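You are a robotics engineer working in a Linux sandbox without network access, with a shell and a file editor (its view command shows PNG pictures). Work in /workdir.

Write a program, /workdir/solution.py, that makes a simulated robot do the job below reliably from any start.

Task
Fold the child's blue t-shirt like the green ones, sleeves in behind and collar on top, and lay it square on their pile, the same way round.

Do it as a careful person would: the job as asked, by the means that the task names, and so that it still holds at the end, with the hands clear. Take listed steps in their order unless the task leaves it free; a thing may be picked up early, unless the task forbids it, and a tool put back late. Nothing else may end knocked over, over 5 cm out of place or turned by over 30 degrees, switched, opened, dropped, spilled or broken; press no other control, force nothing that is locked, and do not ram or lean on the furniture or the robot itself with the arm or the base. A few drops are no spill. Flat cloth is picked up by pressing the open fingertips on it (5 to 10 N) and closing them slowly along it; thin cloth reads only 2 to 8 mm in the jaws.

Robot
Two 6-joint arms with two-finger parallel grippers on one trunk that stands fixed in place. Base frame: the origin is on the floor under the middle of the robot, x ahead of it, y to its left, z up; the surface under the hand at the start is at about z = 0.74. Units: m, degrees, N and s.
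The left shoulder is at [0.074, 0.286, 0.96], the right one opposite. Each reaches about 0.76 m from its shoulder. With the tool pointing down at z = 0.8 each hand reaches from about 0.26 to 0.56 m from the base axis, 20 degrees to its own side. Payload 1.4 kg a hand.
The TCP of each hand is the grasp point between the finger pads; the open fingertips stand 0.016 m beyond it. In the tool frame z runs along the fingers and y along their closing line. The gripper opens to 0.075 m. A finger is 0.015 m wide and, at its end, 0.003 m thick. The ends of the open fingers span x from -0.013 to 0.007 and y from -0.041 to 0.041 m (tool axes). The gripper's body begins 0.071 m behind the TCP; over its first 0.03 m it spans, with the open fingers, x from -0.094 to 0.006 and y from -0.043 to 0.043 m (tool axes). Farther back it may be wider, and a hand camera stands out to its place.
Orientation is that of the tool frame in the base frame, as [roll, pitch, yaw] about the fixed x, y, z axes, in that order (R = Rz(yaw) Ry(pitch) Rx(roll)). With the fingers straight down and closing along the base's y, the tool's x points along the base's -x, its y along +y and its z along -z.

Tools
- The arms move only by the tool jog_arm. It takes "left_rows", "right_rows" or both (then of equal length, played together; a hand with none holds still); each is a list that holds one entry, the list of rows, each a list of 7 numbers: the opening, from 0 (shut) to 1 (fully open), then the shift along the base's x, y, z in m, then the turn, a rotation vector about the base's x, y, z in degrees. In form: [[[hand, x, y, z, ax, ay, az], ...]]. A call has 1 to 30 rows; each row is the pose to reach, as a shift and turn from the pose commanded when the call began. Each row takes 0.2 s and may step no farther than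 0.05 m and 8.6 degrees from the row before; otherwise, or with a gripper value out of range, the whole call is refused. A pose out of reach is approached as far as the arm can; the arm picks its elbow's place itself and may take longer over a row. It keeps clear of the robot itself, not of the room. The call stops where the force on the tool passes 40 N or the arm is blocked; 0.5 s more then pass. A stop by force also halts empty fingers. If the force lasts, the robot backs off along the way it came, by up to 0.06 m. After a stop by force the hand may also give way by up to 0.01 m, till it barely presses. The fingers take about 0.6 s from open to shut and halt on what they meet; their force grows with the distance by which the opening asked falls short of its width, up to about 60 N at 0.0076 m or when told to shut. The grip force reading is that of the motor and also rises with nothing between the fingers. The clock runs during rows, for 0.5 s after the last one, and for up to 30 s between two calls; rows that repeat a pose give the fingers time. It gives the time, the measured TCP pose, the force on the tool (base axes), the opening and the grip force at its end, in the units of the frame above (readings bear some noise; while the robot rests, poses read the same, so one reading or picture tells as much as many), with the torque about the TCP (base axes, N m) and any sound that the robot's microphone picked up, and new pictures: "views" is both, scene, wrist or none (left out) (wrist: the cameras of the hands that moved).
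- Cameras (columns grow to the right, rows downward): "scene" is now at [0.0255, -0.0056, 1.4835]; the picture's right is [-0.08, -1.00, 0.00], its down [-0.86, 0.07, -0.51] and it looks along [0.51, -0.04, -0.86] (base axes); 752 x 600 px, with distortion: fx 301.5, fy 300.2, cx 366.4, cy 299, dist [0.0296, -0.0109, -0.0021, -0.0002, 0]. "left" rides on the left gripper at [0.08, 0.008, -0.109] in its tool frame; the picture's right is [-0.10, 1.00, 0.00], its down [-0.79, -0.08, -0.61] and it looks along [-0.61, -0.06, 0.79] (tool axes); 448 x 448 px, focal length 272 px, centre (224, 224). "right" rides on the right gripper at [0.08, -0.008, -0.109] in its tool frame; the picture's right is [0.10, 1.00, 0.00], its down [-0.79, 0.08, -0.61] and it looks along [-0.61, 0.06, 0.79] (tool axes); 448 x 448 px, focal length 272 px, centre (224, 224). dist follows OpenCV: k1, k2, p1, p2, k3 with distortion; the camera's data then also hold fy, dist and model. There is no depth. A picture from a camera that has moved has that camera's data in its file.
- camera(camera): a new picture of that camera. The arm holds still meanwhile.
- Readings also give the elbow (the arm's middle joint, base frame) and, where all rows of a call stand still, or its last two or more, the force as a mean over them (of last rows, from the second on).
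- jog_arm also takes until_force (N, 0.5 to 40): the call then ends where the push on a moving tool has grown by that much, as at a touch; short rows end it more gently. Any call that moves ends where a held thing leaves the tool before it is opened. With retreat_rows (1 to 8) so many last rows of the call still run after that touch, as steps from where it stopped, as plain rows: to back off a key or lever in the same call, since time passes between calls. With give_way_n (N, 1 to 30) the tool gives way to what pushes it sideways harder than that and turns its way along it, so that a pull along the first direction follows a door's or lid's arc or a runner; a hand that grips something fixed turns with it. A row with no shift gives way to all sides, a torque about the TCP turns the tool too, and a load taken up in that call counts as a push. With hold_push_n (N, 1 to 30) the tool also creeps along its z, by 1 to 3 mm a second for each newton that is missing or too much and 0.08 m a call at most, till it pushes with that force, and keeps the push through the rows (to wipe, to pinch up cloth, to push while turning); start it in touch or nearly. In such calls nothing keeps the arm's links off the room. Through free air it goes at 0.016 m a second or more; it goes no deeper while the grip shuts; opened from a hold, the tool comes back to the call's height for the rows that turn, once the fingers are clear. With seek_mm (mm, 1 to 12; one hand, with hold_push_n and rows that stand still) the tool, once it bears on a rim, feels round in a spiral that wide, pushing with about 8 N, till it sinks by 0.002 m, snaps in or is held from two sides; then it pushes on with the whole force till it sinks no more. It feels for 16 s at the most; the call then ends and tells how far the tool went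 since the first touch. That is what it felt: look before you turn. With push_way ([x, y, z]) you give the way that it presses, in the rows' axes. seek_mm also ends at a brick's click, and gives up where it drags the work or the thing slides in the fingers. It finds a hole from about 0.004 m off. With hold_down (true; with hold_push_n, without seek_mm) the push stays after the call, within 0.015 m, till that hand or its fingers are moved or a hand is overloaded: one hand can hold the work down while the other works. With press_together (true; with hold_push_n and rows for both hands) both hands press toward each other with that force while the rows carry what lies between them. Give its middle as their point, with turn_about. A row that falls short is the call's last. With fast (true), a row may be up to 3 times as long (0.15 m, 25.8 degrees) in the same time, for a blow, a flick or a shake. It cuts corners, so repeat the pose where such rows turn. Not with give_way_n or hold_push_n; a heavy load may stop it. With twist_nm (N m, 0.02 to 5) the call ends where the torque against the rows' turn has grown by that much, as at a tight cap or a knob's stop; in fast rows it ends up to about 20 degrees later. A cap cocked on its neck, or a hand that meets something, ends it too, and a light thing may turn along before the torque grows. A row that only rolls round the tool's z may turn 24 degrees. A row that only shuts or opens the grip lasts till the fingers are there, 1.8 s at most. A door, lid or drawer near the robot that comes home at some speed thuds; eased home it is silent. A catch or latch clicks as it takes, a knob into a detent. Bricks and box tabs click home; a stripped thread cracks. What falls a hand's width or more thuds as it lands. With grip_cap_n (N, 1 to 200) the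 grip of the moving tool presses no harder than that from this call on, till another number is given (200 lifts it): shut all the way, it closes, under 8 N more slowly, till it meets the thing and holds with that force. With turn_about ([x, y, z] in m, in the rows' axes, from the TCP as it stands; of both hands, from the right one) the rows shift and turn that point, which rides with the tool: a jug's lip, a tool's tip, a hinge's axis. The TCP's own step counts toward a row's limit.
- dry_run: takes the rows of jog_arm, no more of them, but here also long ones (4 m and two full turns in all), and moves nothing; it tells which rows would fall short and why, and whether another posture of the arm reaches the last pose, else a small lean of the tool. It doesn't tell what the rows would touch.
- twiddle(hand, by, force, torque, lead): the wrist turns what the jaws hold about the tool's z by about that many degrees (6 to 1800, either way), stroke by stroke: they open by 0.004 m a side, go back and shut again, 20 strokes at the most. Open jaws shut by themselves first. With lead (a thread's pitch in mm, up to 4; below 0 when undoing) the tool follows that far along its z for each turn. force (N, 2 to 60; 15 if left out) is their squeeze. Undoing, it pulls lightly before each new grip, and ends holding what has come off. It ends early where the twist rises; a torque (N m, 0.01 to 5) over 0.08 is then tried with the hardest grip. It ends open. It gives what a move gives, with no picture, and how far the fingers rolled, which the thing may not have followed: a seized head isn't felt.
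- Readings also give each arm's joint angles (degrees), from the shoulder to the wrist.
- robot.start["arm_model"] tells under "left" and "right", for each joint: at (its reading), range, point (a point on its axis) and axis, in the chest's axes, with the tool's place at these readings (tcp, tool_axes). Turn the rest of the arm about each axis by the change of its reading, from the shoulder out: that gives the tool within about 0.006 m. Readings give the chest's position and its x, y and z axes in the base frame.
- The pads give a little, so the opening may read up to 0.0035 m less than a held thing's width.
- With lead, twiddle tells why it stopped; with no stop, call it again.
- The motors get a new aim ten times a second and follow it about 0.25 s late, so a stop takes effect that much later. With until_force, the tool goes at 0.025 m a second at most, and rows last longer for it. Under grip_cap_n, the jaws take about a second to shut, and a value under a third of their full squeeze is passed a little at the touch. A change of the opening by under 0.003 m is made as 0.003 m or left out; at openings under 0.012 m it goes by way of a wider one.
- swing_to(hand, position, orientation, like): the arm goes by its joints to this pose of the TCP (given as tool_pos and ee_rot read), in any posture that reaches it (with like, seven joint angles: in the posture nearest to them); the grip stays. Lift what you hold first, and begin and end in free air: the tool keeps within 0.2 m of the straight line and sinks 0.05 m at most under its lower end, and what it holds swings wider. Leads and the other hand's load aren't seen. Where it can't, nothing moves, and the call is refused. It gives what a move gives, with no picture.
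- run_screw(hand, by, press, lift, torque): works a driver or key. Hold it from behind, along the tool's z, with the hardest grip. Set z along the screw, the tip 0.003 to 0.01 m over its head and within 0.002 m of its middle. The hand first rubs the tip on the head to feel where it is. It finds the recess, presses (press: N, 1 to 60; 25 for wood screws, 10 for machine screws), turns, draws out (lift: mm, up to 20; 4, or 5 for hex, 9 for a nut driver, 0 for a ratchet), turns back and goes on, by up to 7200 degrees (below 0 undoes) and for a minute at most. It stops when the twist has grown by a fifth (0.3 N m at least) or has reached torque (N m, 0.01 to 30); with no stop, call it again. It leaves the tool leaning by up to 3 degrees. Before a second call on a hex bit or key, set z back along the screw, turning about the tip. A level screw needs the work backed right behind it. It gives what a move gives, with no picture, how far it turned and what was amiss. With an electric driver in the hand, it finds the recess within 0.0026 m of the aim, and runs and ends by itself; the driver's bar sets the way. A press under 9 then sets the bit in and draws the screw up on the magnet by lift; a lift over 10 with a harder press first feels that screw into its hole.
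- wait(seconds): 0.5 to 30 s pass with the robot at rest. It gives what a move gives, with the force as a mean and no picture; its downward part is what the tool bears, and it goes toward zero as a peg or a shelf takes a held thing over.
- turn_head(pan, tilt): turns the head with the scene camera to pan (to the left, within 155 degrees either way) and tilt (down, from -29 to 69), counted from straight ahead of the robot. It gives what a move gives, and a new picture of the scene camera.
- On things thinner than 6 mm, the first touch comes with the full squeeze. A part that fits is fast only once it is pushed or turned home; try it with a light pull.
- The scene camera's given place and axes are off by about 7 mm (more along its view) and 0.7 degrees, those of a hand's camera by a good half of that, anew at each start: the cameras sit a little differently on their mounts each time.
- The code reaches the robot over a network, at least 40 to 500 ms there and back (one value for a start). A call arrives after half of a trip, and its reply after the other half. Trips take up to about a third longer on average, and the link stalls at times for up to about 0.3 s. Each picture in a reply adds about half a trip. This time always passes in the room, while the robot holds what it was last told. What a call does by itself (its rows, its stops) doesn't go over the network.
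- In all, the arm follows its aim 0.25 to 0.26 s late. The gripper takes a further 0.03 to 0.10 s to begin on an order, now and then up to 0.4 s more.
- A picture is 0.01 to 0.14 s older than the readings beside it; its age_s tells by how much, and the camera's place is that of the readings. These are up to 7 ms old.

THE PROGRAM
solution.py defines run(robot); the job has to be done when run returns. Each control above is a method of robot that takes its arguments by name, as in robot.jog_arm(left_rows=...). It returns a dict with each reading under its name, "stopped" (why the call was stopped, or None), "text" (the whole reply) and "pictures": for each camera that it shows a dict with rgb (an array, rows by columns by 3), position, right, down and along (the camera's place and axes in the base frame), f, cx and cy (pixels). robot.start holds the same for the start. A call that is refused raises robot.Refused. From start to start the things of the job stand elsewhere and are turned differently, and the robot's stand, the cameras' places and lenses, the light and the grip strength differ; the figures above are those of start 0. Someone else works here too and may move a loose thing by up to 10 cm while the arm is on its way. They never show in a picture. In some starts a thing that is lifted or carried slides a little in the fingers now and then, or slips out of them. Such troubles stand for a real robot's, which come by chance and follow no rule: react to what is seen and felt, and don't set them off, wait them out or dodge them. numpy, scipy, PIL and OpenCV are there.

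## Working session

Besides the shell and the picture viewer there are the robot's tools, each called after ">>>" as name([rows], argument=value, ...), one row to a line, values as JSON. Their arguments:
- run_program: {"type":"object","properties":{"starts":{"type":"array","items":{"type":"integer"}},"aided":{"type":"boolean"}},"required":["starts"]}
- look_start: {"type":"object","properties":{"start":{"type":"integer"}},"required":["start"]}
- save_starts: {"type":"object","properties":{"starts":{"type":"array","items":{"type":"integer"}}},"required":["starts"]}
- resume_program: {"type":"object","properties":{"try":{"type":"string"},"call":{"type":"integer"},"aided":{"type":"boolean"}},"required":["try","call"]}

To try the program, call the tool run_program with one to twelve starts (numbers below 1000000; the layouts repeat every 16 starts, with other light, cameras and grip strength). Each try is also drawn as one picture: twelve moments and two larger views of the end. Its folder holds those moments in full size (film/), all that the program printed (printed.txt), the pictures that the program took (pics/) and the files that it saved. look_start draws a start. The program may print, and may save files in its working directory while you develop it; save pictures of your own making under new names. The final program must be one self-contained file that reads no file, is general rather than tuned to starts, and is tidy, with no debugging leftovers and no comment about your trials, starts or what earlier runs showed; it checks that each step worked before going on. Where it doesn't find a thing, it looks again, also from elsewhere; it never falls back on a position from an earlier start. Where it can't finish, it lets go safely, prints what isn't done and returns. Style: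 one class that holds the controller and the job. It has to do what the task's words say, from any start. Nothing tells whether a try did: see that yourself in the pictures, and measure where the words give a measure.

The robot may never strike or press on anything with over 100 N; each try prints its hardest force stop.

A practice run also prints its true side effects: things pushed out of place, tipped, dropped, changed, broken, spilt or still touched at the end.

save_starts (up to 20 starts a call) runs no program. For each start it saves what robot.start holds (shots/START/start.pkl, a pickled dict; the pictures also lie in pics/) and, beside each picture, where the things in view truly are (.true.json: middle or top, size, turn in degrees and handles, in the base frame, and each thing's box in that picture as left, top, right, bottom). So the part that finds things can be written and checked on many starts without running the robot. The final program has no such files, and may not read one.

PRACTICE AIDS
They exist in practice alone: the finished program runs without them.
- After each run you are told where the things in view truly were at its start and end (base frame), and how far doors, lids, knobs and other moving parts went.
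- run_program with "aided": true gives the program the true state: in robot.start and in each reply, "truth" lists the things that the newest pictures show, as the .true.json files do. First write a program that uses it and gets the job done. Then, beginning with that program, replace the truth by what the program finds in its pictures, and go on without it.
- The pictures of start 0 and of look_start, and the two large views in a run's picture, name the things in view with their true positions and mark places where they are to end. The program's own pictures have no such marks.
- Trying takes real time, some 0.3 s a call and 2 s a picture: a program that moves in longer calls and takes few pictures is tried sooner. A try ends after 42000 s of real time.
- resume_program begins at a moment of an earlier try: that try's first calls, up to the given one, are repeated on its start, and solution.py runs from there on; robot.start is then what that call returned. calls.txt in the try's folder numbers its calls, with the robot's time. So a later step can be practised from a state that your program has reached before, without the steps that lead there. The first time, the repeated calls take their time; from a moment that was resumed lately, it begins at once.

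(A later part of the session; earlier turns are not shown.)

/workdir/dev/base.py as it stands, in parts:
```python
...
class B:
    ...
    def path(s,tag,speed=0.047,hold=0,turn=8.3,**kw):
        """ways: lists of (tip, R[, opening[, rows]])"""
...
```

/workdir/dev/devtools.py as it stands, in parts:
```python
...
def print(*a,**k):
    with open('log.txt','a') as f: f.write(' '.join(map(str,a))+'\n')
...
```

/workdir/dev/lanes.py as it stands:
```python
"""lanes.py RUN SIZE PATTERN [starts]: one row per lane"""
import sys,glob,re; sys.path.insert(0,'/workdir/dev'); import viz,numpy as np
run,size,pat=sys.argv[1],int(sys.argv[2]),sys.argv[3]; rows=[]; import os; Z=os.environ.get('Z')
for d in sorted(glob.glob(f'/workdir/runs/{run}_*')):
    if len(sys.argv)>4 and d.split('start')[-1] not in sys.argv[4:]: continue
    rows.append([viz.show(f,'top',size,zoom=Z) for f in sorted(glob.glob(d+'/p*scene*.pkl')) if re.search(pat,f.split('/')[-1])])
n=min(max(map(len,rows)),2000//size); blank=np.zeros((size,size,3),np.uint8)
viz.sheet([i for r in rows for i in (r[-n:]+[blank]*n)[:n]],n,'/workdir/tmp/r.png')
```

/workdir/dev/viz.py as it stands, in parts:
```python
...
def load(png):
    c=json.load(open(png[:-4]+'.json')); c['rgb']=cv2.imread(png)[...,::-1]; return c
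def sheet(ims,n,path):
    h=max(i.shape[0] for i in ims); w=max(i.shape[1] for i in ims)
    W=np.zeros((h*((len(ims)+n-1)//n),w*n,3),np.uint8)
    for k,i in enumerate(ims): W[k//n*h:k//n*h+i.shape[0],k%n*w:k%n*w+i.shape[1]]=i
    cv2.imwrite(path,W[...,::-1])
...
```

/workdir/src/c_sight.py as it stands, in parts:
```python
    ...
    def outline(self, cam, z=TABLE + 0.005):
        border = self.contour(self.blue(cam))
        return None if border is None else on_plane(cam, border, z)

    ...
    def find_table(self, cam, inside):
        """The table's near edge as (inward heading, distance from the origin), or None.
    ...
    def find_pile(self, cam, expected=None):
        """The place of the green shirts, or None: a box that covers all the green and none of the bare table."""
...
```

```bash
cd /workdir && Z=0.52 python dev/lanes.py 035 220 'fold_sides|work|stack' 50 51 52 54 55 56 57 58 59 60 61; python - <<'E'
import sys; sys.path.insert(0,'/workdir/dev'); from lib import *
f=sorted(glob.glob('/workdir/runs/035_start56/p*scene*'))[-1]; print(f); print(load(f)['truth'])
E
cat runs/035_start56/printed.txt | tail -5; cut -c1-220 runs/035_start52/log.txt | tail -40
```

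```text
/workdir/runs/035_start56/p037_scene_bring_pile.pkl
[{'name': 'blue t-shirt', 'centre': [0.492, -0.493, 0.794], 'corners': [[0.589, -0.591, 0.787], [0.616, -0.429, 0.788], [0.412, -0.383, 0.79], [0.398, -0.581, 0.788]], 'top_z': 0.821, 'own_corners': [[0.577, -0.498, 0.796], [0.576, -0.521, 0.791], [0.487, -0.537, 0.791], [0.502, -0.539, 0.803]], 'lies_open': 0.28, 'neck': [0.593, -0.508, 0.79]}, {'name': 'folded green t-shirt', 'centre': [0.496, -0.491, 0.771], 'size': [0.189, 0.229, 0.021], 'yaw': -98.0, 'tilt': 0, 'foot_top_z': [0.761, 0.782]}, {'name': 'folded green t-shirt', 'centre': [0.496, -0.495, 0.75], 'size': [0.189, 0.229, 0.021], 'yaw': -100.0, 'tilt': 0, 'foot_top_z': [0.738, 0.762]}]
FIND_PILE  Place(centre=array([0.493, 0.263]), heading=np.float64(-23.45284678991618))
slide_pile<g t=353.8 w=2854 |r [0.499 0.27  0.863] e[ 6  8 61] F[ 0 -1 10] w74.6
slide_pile<g t=355.5 w=2857 |r [0.498 0.27  0.856] e[  7 532  86] F[ 0 -1  8] w74.6
     > right hand out of reach, approached as far as the arm can: row 1 (row 1: the arm is stretched; short by 0.017 m and 2.0 degrees)
SLIDE_PILE [[Place(centre=array([ 0.492, -0.302]), heading=np.float64(-3.0153967018495678))]] Place(centre=array([ 0.492, -0.302]), heading=np.float64(-3.0153967018495678))
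rest<bring_pile t=360.6 w=2862 |r [ 0.194 -0.556  0.927] e[ -6  -6 -53] F[-2  6 -3] w74.6
   pic50 truth [[0.841, 0.098, 0.75], [0.713, -0.003, 0.749], [0.636, 0.021, 0.749], [0.695, 0.096, 0.745], [0.754, 0.006, 0.742]] 0.32 0.775 []
FIND_PILE  Place(centre=array([0.501, 0.264]), heading=np.float64(-25.323873389977564))
slide_pile<g t=366.4 w=2867 |r [0.502 0.262 0.859] e[ 2 -2 57] F[0 2 3] w74.6
     > right hand out of reach, approached as far as the arm can: row 21 (row 21: the arm is stretched; short by 0.013 m and 1.0 degrees)
SLIDE_PILE [[Place(centre=array([ 0.492, -0.302]), heading=np.float64(-3.0153967018495678))]] None
rest<bring_pile t=371.5 w=2872 |r [ 0.199 -0.55   0.961] e[ -1   0 -19] F[-2  5 -2] w74.6
   pic51 truth [[0.841, 0.098, 0.75], [0.713, -0.003, 0.749], [0.636, 0.021, 0.749], [0.695, 0.096, 0.745], [0.754, 0.006, 0.742]] 0.32 0.775 []
FIND_PILE  Place(centre=array([0.502, 0.265]), heading=np.float64(-24.541744044757735))
slide_pile<g t=377.4 w=2878 |r [0.503 0.264 0.86 ] e[ 0 -1 58] F[-2 -4  5] w74.6
     > right hand out of reach, approached as far as the arm can: row 21 (row 21: the arm is stretched; short by 0.013 m and 0.0 degrees)
SLIDE_PILE [[Place(centre=array([ 0.492, -0.302]), heading=np.float64(-3.0153967018495678))]] None
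rest<bring_pile t=382.6 w=2883 |r [ 0.197 -0.552  0.96 ] e[ -3  -2 -20] F[-3  6 -3] w74.6
   pic52 truth [[0.841, 0.098, 0.75], [0.713, -0.003, 0.749], [0.636, 0.021, 0.749], [0.695, 0.096, 0.745], [0.754, 0.006, 0.742]] 0.32 0.775 []
FIND_PILE  Place(centre=array([0.505, 0.266]), heading=np.float64(-25.987584084423332))
slide_pile<g t=388.1 w=2889 |r [0.503 0.26  0.865] e[-2 -6 63] F[-1 -2  4] w74.6
     > right hand out of reach, approached as far as the arm can: row 20 (row 20: the arm is stretched; short by 0.009 m and 1.0 degrees)
SLIDE_PILE [[Place(centre=array([ 0.492, -0.302]), heading=np.float64(-3.0153967018495678))]] None
rest<bring_pile t=393.2 w=2894 |r [ 0.201 -0.55   0.97 ] e[  1   0 -10] F[-2  4 -4] w74.6
   pic53 truth [[0.841, 0.098, 0.75], [0.713, -0.003, 0.749], [0.636, 0.021, 0.749], [0.695, 0.096, 0.745], [0.754, 0.006, 0.742]] 0.32 0.775 []
FIND_PILE  Place(centre=array([0.506, 0.267]), heading=np.float64(-27.522546468632186))
slide_pile<g t=398.8 w=2899 |r [0.502 0.256 0.859] e[ -4 -11  57] F[ 0 -1  1] w74.6
     > right hand out of reach, approached as far as the arm can: row 20 (row 20: the arm is stretched; short by 0.011 m and 1.0 degrees)
SLIDE_PILE [[Place(centre=array([ 0.492, -0.302]), heading=np.float64(-3.0153967018495678))]] None
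rest<bring_pile t=403.9 w=2903 |r [ 0.199 -0.55   0.975] e[-1  0 -5] F[-2  6 -3] w74.6
   pic54 truth [[0.841, 0.098, 0.75], [0.713, -0.003, 0.749], [0.636, 0.021, 0.749], [0.695, 0.096, 0.745], [0.754, 0.006, 0.742]] 0.32 0.775 []
FIND_PILE  Place(centre=array([0.507, 0.267]), heading=np.float64(-27.143558768254053))
slide_pile<g t=409.6 w=2908 |r [0.503 0.257 0.859] e[ -4 -10  57] F[-1 -4  3] w74.6
     > right hand out of reach, approached as far as the arm can: row 20 (row 20: the arm is stretched; short by 0.011 m and 1.0 degrees)
SLIDE_PILE [[Place(centre=array([ 0.492, -0.302]), heading=np.float64(-3.0153967018495678))]] None
rest<bring_pile t=414.7 w=2913 |r [ 0.199 -0.549  0.97 ] e[ -1   1 -10] F[-4  5 -4] w74.6
   pic55 truth [[0.841, 0.098, 0.75], [0.713, -0.003, 0.749], [0.636, 0.021, 0.749], [0.695, 0.096, 0.745], [0.754, 0.006, 0.742]] 0.32 0.775 []
FIND_PILE  Place(centre=array([0.508, 0.267]), heading=np.float64(-27.8437286592183))
RETURN_PILE  False
UNDONE ['the shirt is not on the pile', 'the pile is not back in its place'] Place(centre=array([0.508, 0.267]), heading=np.float64(-27.8437286592183)) Place(centre=array([ 0.492, -0.302]), heading=np.float64(-3.01539670
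```

View /workdir/tmp/r.png

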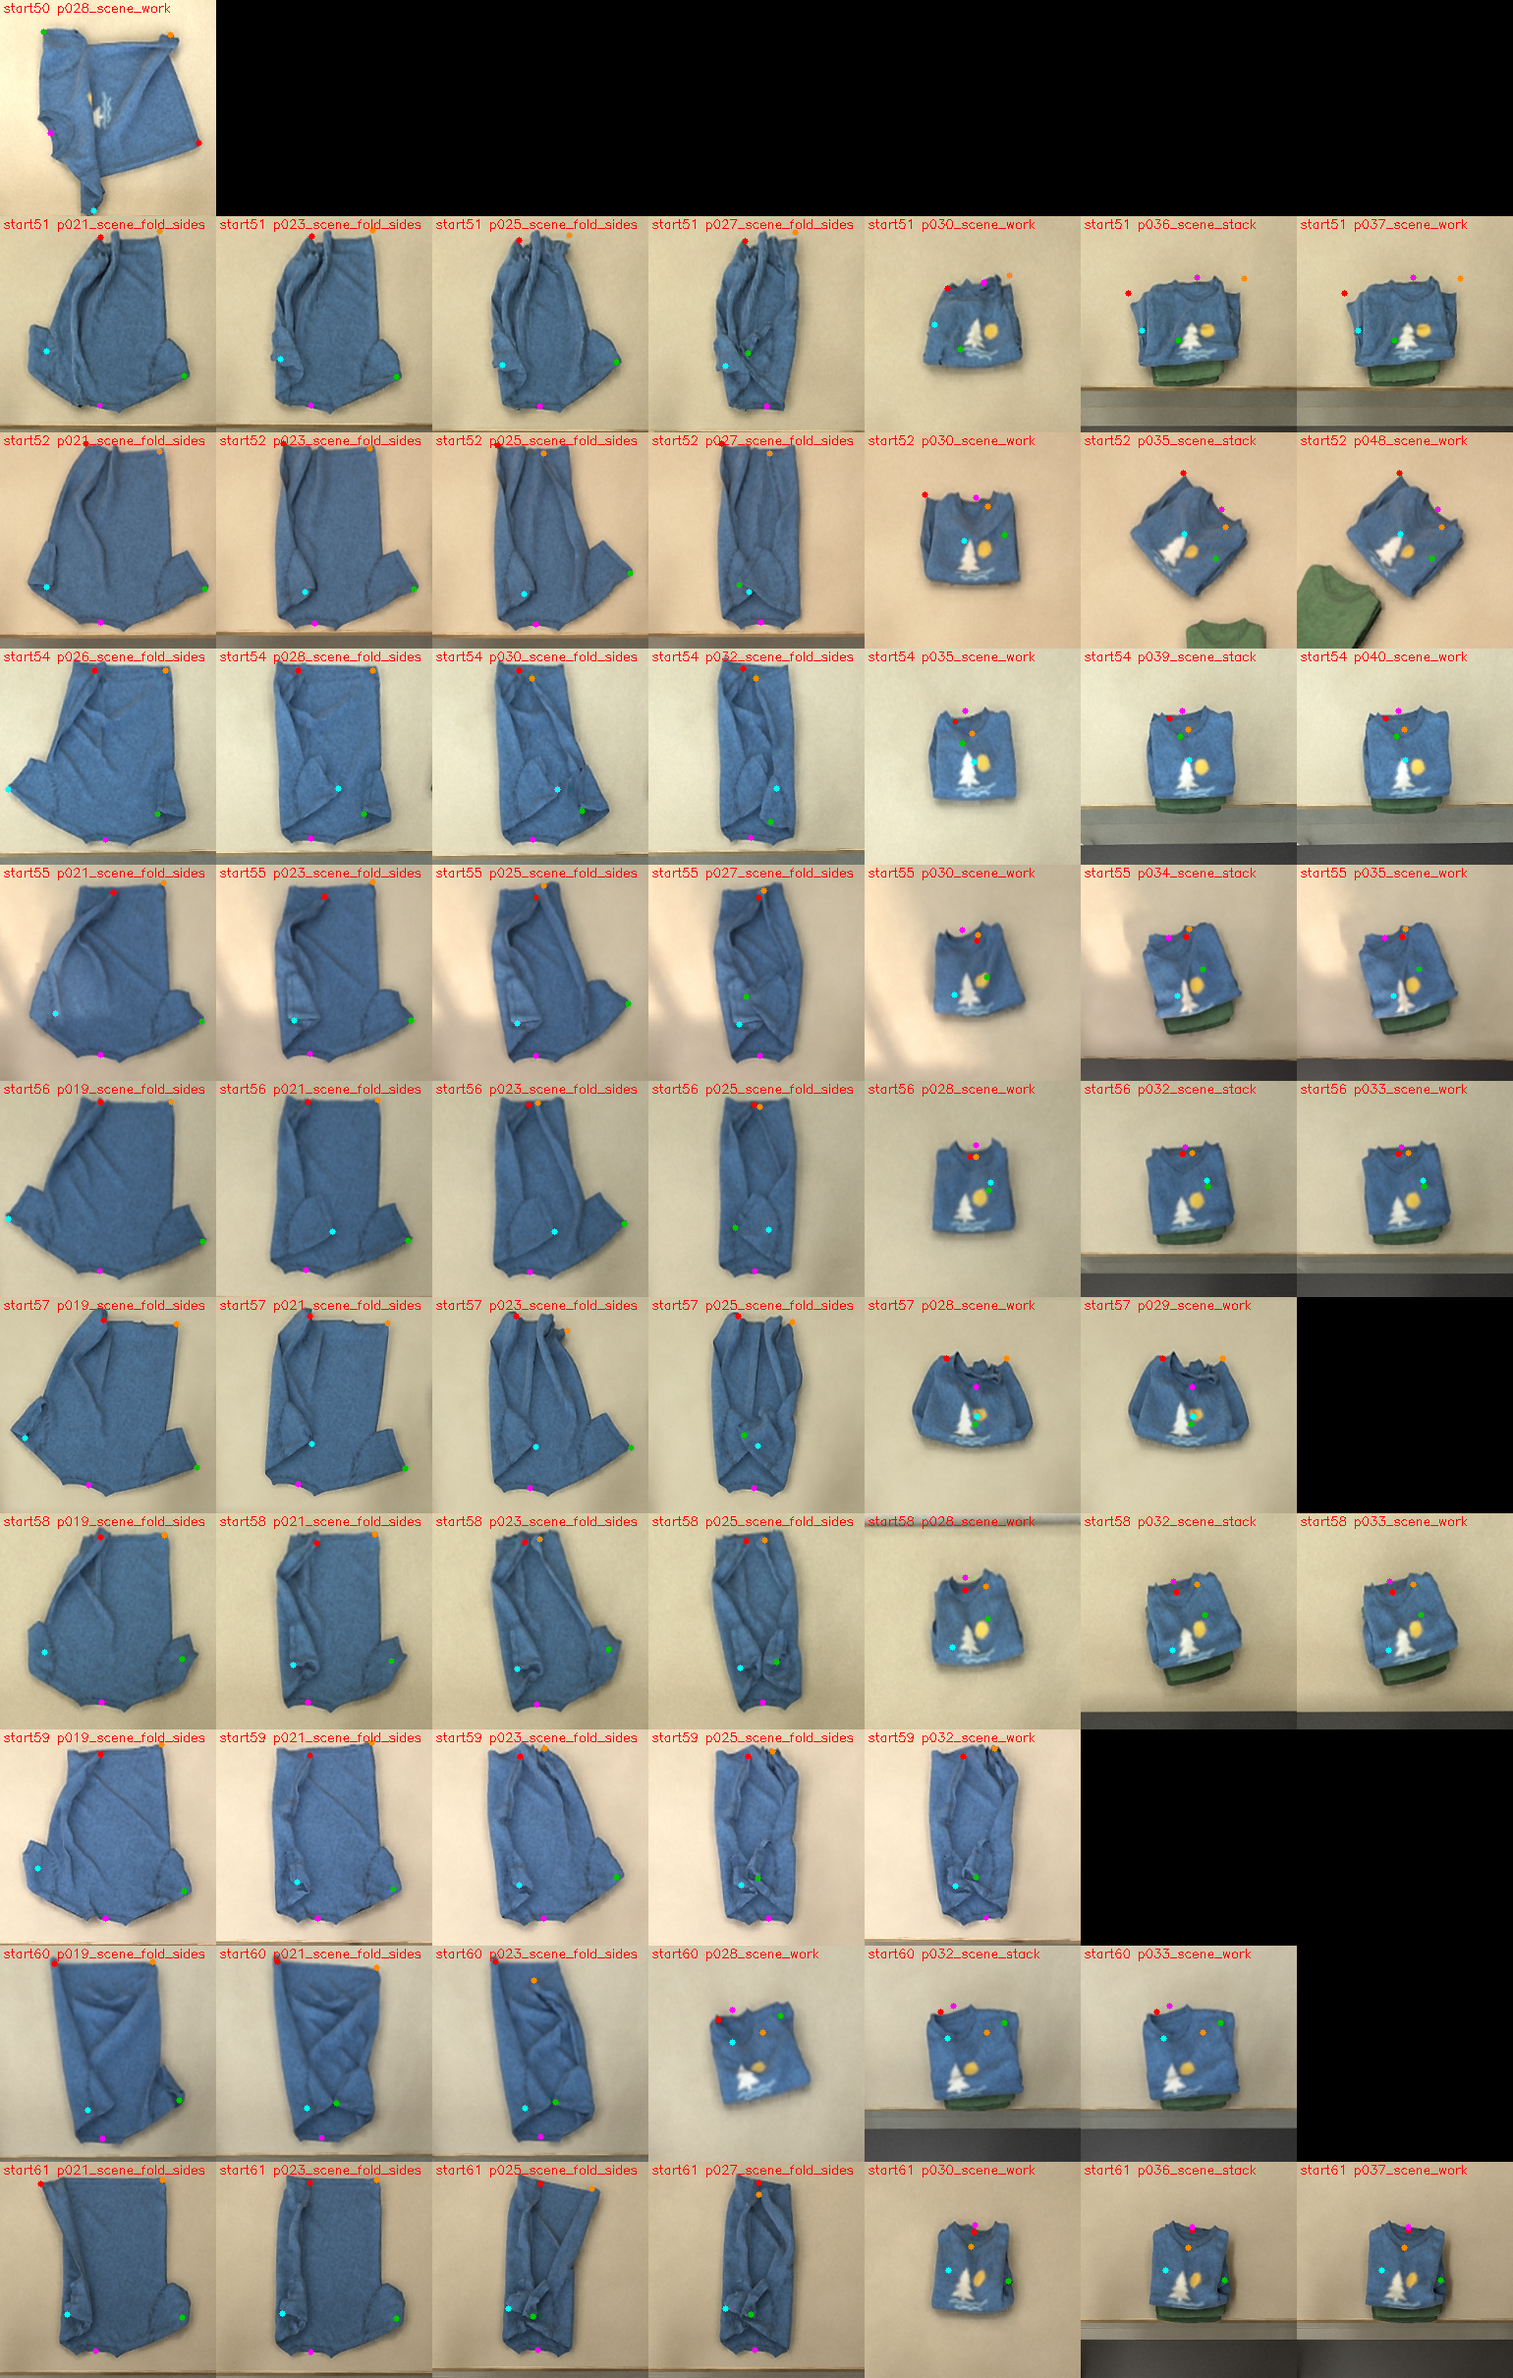

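```bash
cd /workdir && python - <<'E'
import sys; sys.path.insert(0,'/workdir/dev'); from lib import *
ims=[]
for s in(49,53):
    f=sorted(glob.glob(f'/workdir/runs/039_start{s}/p*scene*'))[-1]; c=load(f); O=j.outline(c); print(f,j.find_table(c,O.mean(axis=0)),j.find_pile(c))
    im,px=viz.top(c,res=0.0028,xr=(-0.4,1.28),yr=(-1.2,1.2)); im=im.copy()
    for x in np.arange(-0.4,1.3,0.2):
        for y in np.arange(-1.2,1.2,0.2): cv2.circle(im,px((x,y)),4 if abs(x)+abs(y)<.01 else 1,(255,0,0),-1)
    ims+=[c['rgb'],im]
viz.sheet(ims,2,'/workdir/tmp/r.png')
E
```

```text
/workdir/runs/039_start49/p022_scene_run.pkl (np.float64(-44.0), np.float64(0.2894950552475182)) Place(centre=array([ 0.151, -0.632]), heading=np.float64(20.83902825070527))
/workdir/runs/039_start53/p021_scene_run.pkl (np.float64(1.0), np.float64(0.1933242049096776)) Place(centre=array([ 0.676, -0.05 ]), heading=np.float64(73.76602386270514))
```

View /workdir/tmp/r.png

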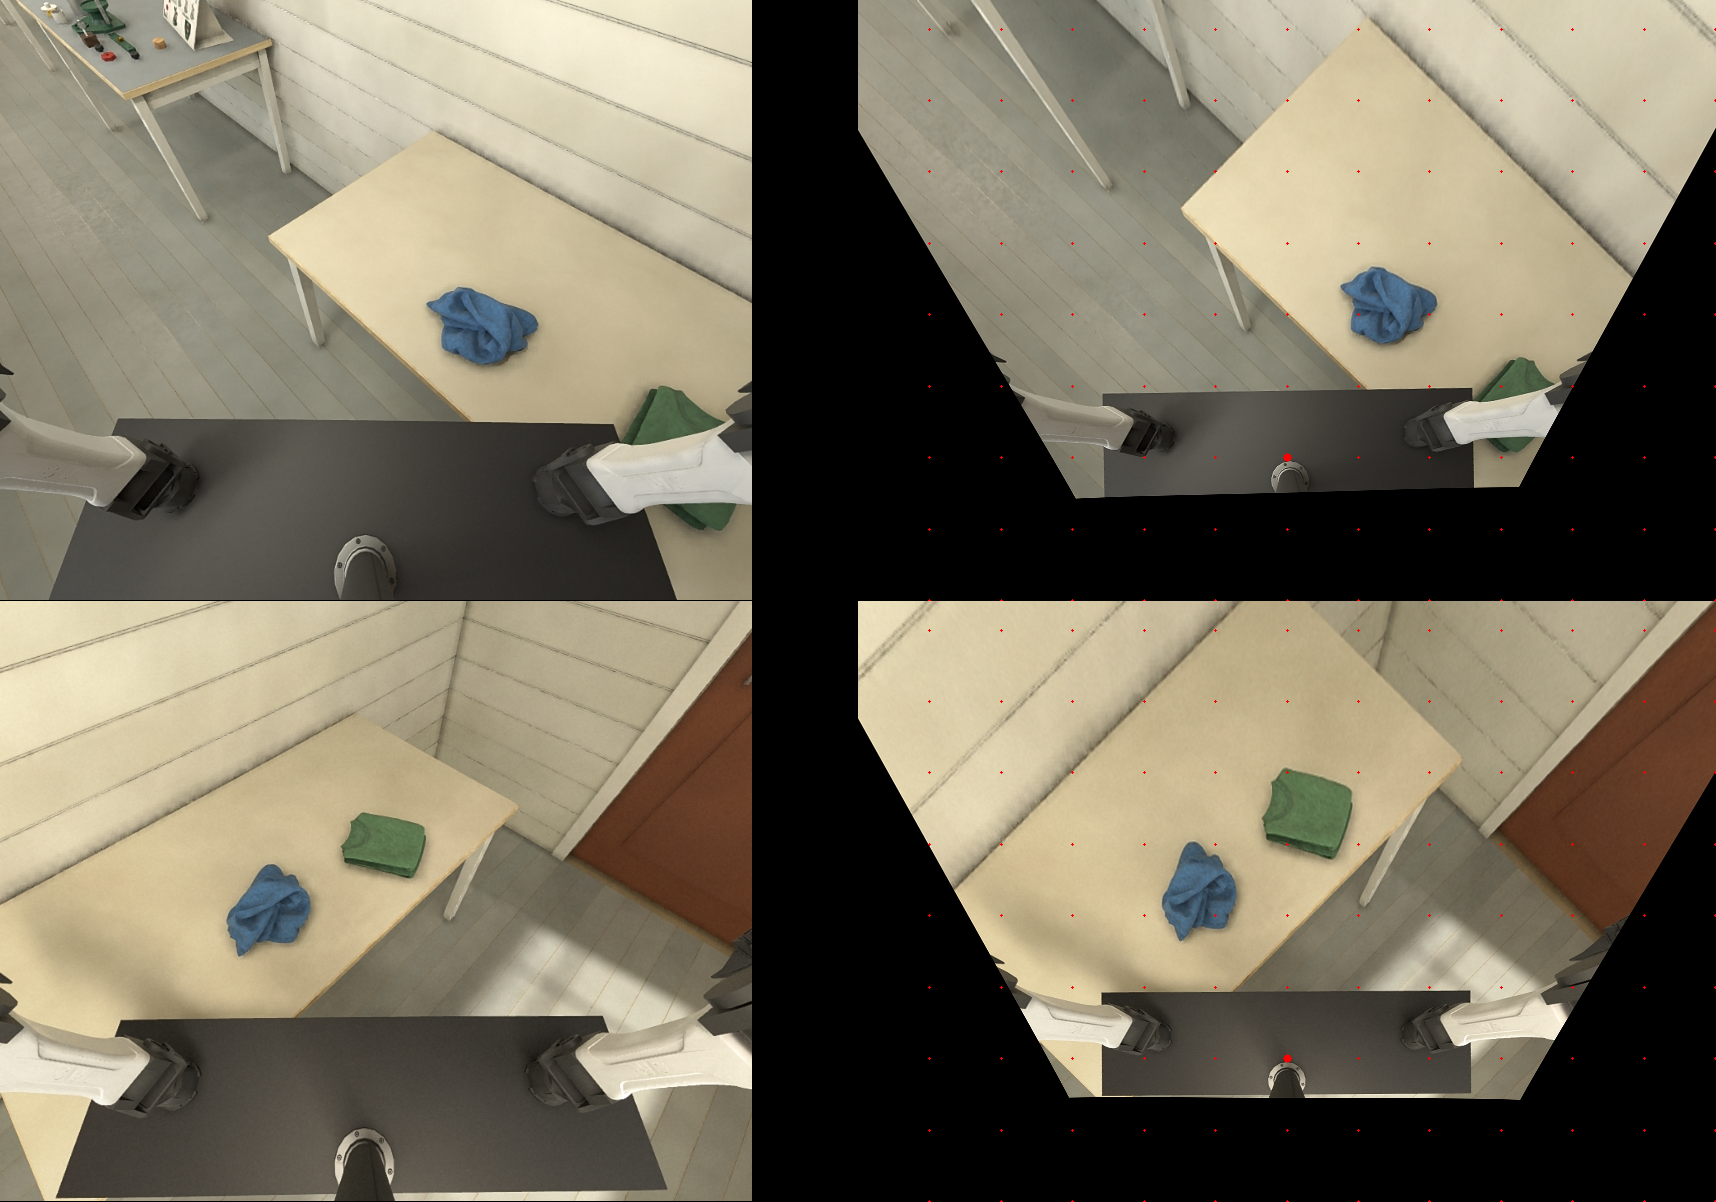

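```bash
cd /workdir && cp -r src src_039 && grep -n "draw_on\|DRAW_ON\|pinch<draw\|put_down\|FETCH" runs/035_start52/log.txt | cut -c1-250 | head; grep -n "pinch<fold_collar" runs/035_start59/log.txt runs/035_start60/log.txt | cut -c1-250; cat dev/mock.py dev/chk4.py dev/chk5.py
```

```text
108:FETCH_PILE  True
149:FETCH_PILE  False
runs/035_start59/log.txt:79:pinch<fold_collar t=177.5 w=1825 |l [0.31  0.109 0.843] e[-1  2  1] F[0 1 1] w41.3 |r [ 0.299 -0.099  0.842] e[-1 -2  0] F[0 0 2] w41.0
runs/035_start59/log.txt:80:pinch<fold_collar t=178.9 w=1830 |l [0.321 0.071 0.76 ] e[0 2 0] F[0 0 3] w41.3 |r [ 0.31  -0.062  0.761] e[ 1 -3  1] F[ 0 -1  2] w41.0
runs/035_start59/log.txt:81:pinch<fold_collar t=181.7 w=1887 |l [0.328 0.064 0.747] e[ 14 -11  10] F[0 0 3] w0.0 |r [ 0.314 -0.052  0.75 ] e[12 13 12] F[ 1 -1  5] w2.0
runs/035_start59/log.txt:89:pinch<fold_collar t=201.0 w=2111 |l [0.312 0.128 0.857] e[ 1  1 -1] F[-3  1  1] w41.0 |r [ 0.298 -0.115  0.86 ] e[-2  0  2] F[-5 -3  0] w41.0
runs/035_start59/log.txt:90:pinch<fold_collar t=202.6 w=2117 |l [0.325 0.07  0.761] e[-1  0  1] F[0 1 2] w41.0 |r [ 0.314 -0.054  0.763] e[0 1 3] F[-1  0  2] w41.0
runs/035_start59/log.txt:91:pinch<fold_collar t=205.4 w=2195 |l [0.331 0.065 0.747] e[ 12 -11  10] F[1 0 3] w0.0 |r [ 0.317 -0.05   0.749] e[10 12 12] F[2 0 5] w3.1
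runs/035_start59/log.txt:99:pinch<fold_collar t=224.8 w=2449 |l [0.307 0.129 0.858] e[-2  2  0] F[-2  2 -1] w41.0 |r [ 0.315 -0.12   0.857] e[ 0  2 -1] F[-5 -3 -1] w41.0
runs/035_start59/log.txt:100:pinch<fold_collar t=226.3 w=2455 |l [0.325 0.069 0.761] e[2 0 1] F[1 0 2] w41.0 |r [ 0.332 -0.063  0.762] e[1 0 2] F[0 1 2] w41.0
runs/035_start59/log.txt:101:pinch<fold_collar t=229.2 w=2527 |l [0.329 0.066 0.746] e[12 -9  8] F[1 0 3] w0.0 |r [ 0.336 -0.058  0.749] e[12 11 12] F[1 0 4] w3.1
runs/035_start60/log.txt:73:pinch<fold_collar t=171.1 w=1792 |l [0.279 0.121 0.859] e[1 1 1] F[-4  2 -1] w41.0 |r [ 0.314 -0.15   0.859] e[-1  0  1] F[4 0 0] w41.3
runs/035_start60/log.txt:74:pinch<fold_collar t=172.8 w=1798 |l [0.278 0.062 0.761] e[2 0 1] F[-1  0  2] w41.0 |r [ 0.332 -0.095  0.762] e[2 0 2] F[1 0 2] w41.3
runs/035_start60/log.txt:75:pinch<fold_collar t=176.7 w=1875 |l [0.292 0.05  0.754] e[ 21 -18  16] F[ 1 -1  6] w0.0 |r [ 0.336 -0.091  0.747] e[13 10 10] F[0 1 4] w3.5
runs/035_start60/log.txt:83:pinch<fold_collar t=197.4 w=2161 |l [0.281 0.147 0.876] e[-1  0  2] F[-2  0  2] w41.0 |r [ 0.315 -0.173  0.874] e[-1 -2  0] F[-6 -1  0] w41.5
runs/035_start60/log.txt:84:pinch<fold_collar t=199.4 w=2170 |l [0.292 0.072 0.761] e[1 1 1] F[2 1 1] w41.0 |r [ 0.338 -0.098  0.761] e[0 1 1] F[1 0 2] w41.5
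runs/035_start60/log.txt:85:pinch<fold_collar t=202.7 w=2259 |l [0.305 0.062 0.752] e[ 19 -15  14] F[1 0 7] w2.0 |r [ 0.343 -0.095  0.748] e[12  9 10] F[4 2 4] w3.7
"""Kinematic stand-in for the robot: checks rows and reach, replays saved pictures."""
import sys,os,pickle,glob,importlib.util,numpy as np
from scipy.spatial.transform import Rotation as Rot
sys.path.insert(0,'/workdir/dev'); import base
class Robot:
    class Refused(Exception): pass
    def __init__(s,start,pics):
        s.start=pickle.load(open(f'/workdir/shots/{start}/start.pkl','rb')); s.st=dict(s.start); s.pics=pics; s.k=0; s.calls=0
    def jog_arm(s,fast=False,**kw):
        s.st=dict(s.st,text='t: 0',stopped=None); s.calls+=1
        assert len({len(kw[k][0]) for k in kw if k.endswith('rows') and k!='retreat_rows'})==1
        for h in('left','right'):
            if h+'_rows' not in kw: continue
            rows=np.array(kw[h+'_rows'][0]); assert 1<=len(rows)<=30 and np.isfinite(rows).all(); m=3 if fast else 1
            p=np.array(s.st[h+'_tool_pos']); R=Rot.from_euler('xyz',s.st[h+'_ee_rot'],degrees=True); q=np.zeros(7); worst=(9,)
            for r in rows:
                assert 0<=r[0]<=1 and np.linalg.norm(r[1:4]-q[1:4])<=0.05*m and (Rot.from_rotvec(r[4:],degrees=True)*Rot.from_rotvec(q[4:],degrees=True).inv()).magnitude()<=np.radians(8.6*m),r
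                q=r; RR=(Rot.from_rotvec(r[4:],degrees=True)*R); t=p+r[1:4]+RR.as_matrix()@base.TIP
                worst=min(worst,(base.slack(h,t,RR.as_matrix()),tuple(t.round(3).tolist()),tuple(base.joints(h,t,RR.as_matrix())[0].round().tolist())))
            if worst[0]<-1: print('call',s.calls,h,'OUT OF REACH',worst)
            s.st[h+'_tool_pos']=list(p+q[1:4]); s.st[h+'_ee_rot']=list(RR.as_euler('xyz',degrees=True)); s.st[h+'_gripper_width']=max(q[0]*0.075,0.004)
        s.st['t']+=0.2*len(rows)+0.7
        return s.st
    def turn_head(s,**k): return dict(s.st,**s.camera('scene'))
    def dry_run(s,**k): return {'text':'every row is in reach'}
    def wait(s,seconds): return s.st
    def camera(s,camera):
        c=s.pics(s,camera)
        return {'stopped':None,'text':'t: 0','truth':c.get('truth',[]),'pictures':{camera:c}}
def load():
    os.makedirs('/workdir/tmp/mock',exist_ok=True); os.chdir('/workdir/tmp/mock')
    for f in glob.glob('*'): os.remove(f)
    sp=importlib.util.spec_from_file_location('sol','/workdir/solution.py'); m=importlib.util.module_from_spec(sp); sp.loader.exec_module(m); return m
"""chk4.py START PIC...: mock run; survey pictures are played in order"""
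import sys,pickle,glob; sys.path.insert(0,'/workdir/dev'); import mock,numpy as np
from scipy.spatial.transform import Rotation as Rot
pics=[pickle.load(open(glob.glob(f)[0],'rb')) for f in sys.argv[2:]]; m=mock.load(); k=[-1]
r=mock.Robot(int(sys.argv[1]),lambda s,c:pics[min(max(k[0],0),len(pics)-1)])
S=m.ShirtFolder; S.has_moved=lambda s,c:False; S.corrected=staticmethod(lambda c,e:c); sv=S.survey; mv=S.move
def survey(s,*a): k[0]+=1; return sv(s,*a)
def move(s,ways,step=0.044):
    rows=s.rows(ways,step); c=min(s.clearance(r) for r in rows)
    if c<0: print('CLEARANCE',sys._getframe(1).f_code.co_name,sys._getframe(2).f_code.co_name,round(c,3),[(h,v[0].round(2)) for h,v in min(rows,key=s.clearance).items()])
    return mv(s,ways,step)
S.tighten=lambda s,*a:0.28; pr=[True,False]; S.shows_print=lambda s,c:pr.pop(0) if pr else False; S.survey=survey; S.move=move
if hasattr(m,'STATE'):
    d=pickle.loads(bytes.fromhex(m.STATE))
    for h in ('left','right'):
        p,R=d['aim'][h]; r.st[h+'_tool_pos']=list(p-R@m.FINGERTIP); r.st[h+'_ee_rot']=list(Rot.from_matrix(R).as_euler('xyz',degrees=True))
    r.start=r.st
try: m.run(r)
finally: print(''.join(l[:130].rstrip()+'\n' for l in open('log.txt') if 'truth' not in l and 'rest<' not in l),'ok',r.st['t'])
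import sys,pickle,glob; sys.path.insert(0,'/workdir/dev'); import mock,numpy as np
m=mock.load(); pic=pickle.load(open('/workdir/runs/034_start47/p034_scene_home.pkl','rb'))
H=[-76,0,-81,-96,-93,0,-108,-86,-92,-86,-85,-88,-117,-66,-77,-72]
S=m.ShirtFolder; S.has_moved=lambda s,c:False; S.find_pile=lambda s,c,e=None:e; S.green=lambda s,c:np.zeros((600,752))
for lay in range(16):
  if lay in(1,5): continue
  for st in((0.33,0.04,-8),(0.39,-0.02,8)):
    r=mock.Robot(0,lambda s,c:pic); j=S(r); j.survey(); j.table=(0,0.2); j.pile=m.Place(np.array(st[:2]),st[2]); j.home=m.Place(np.array(m.PILES[lay]),H[lay]+90); L=[]
    pp=j.push_pile
    def push(g): x=pp(g); L.append(x and (x.centre.round(2).tolist(),round(x.heading))); return x
    j.push_pile=push; print(lay,j.return_pile(),round(j.pile.heading-j.home.heading),L)
```

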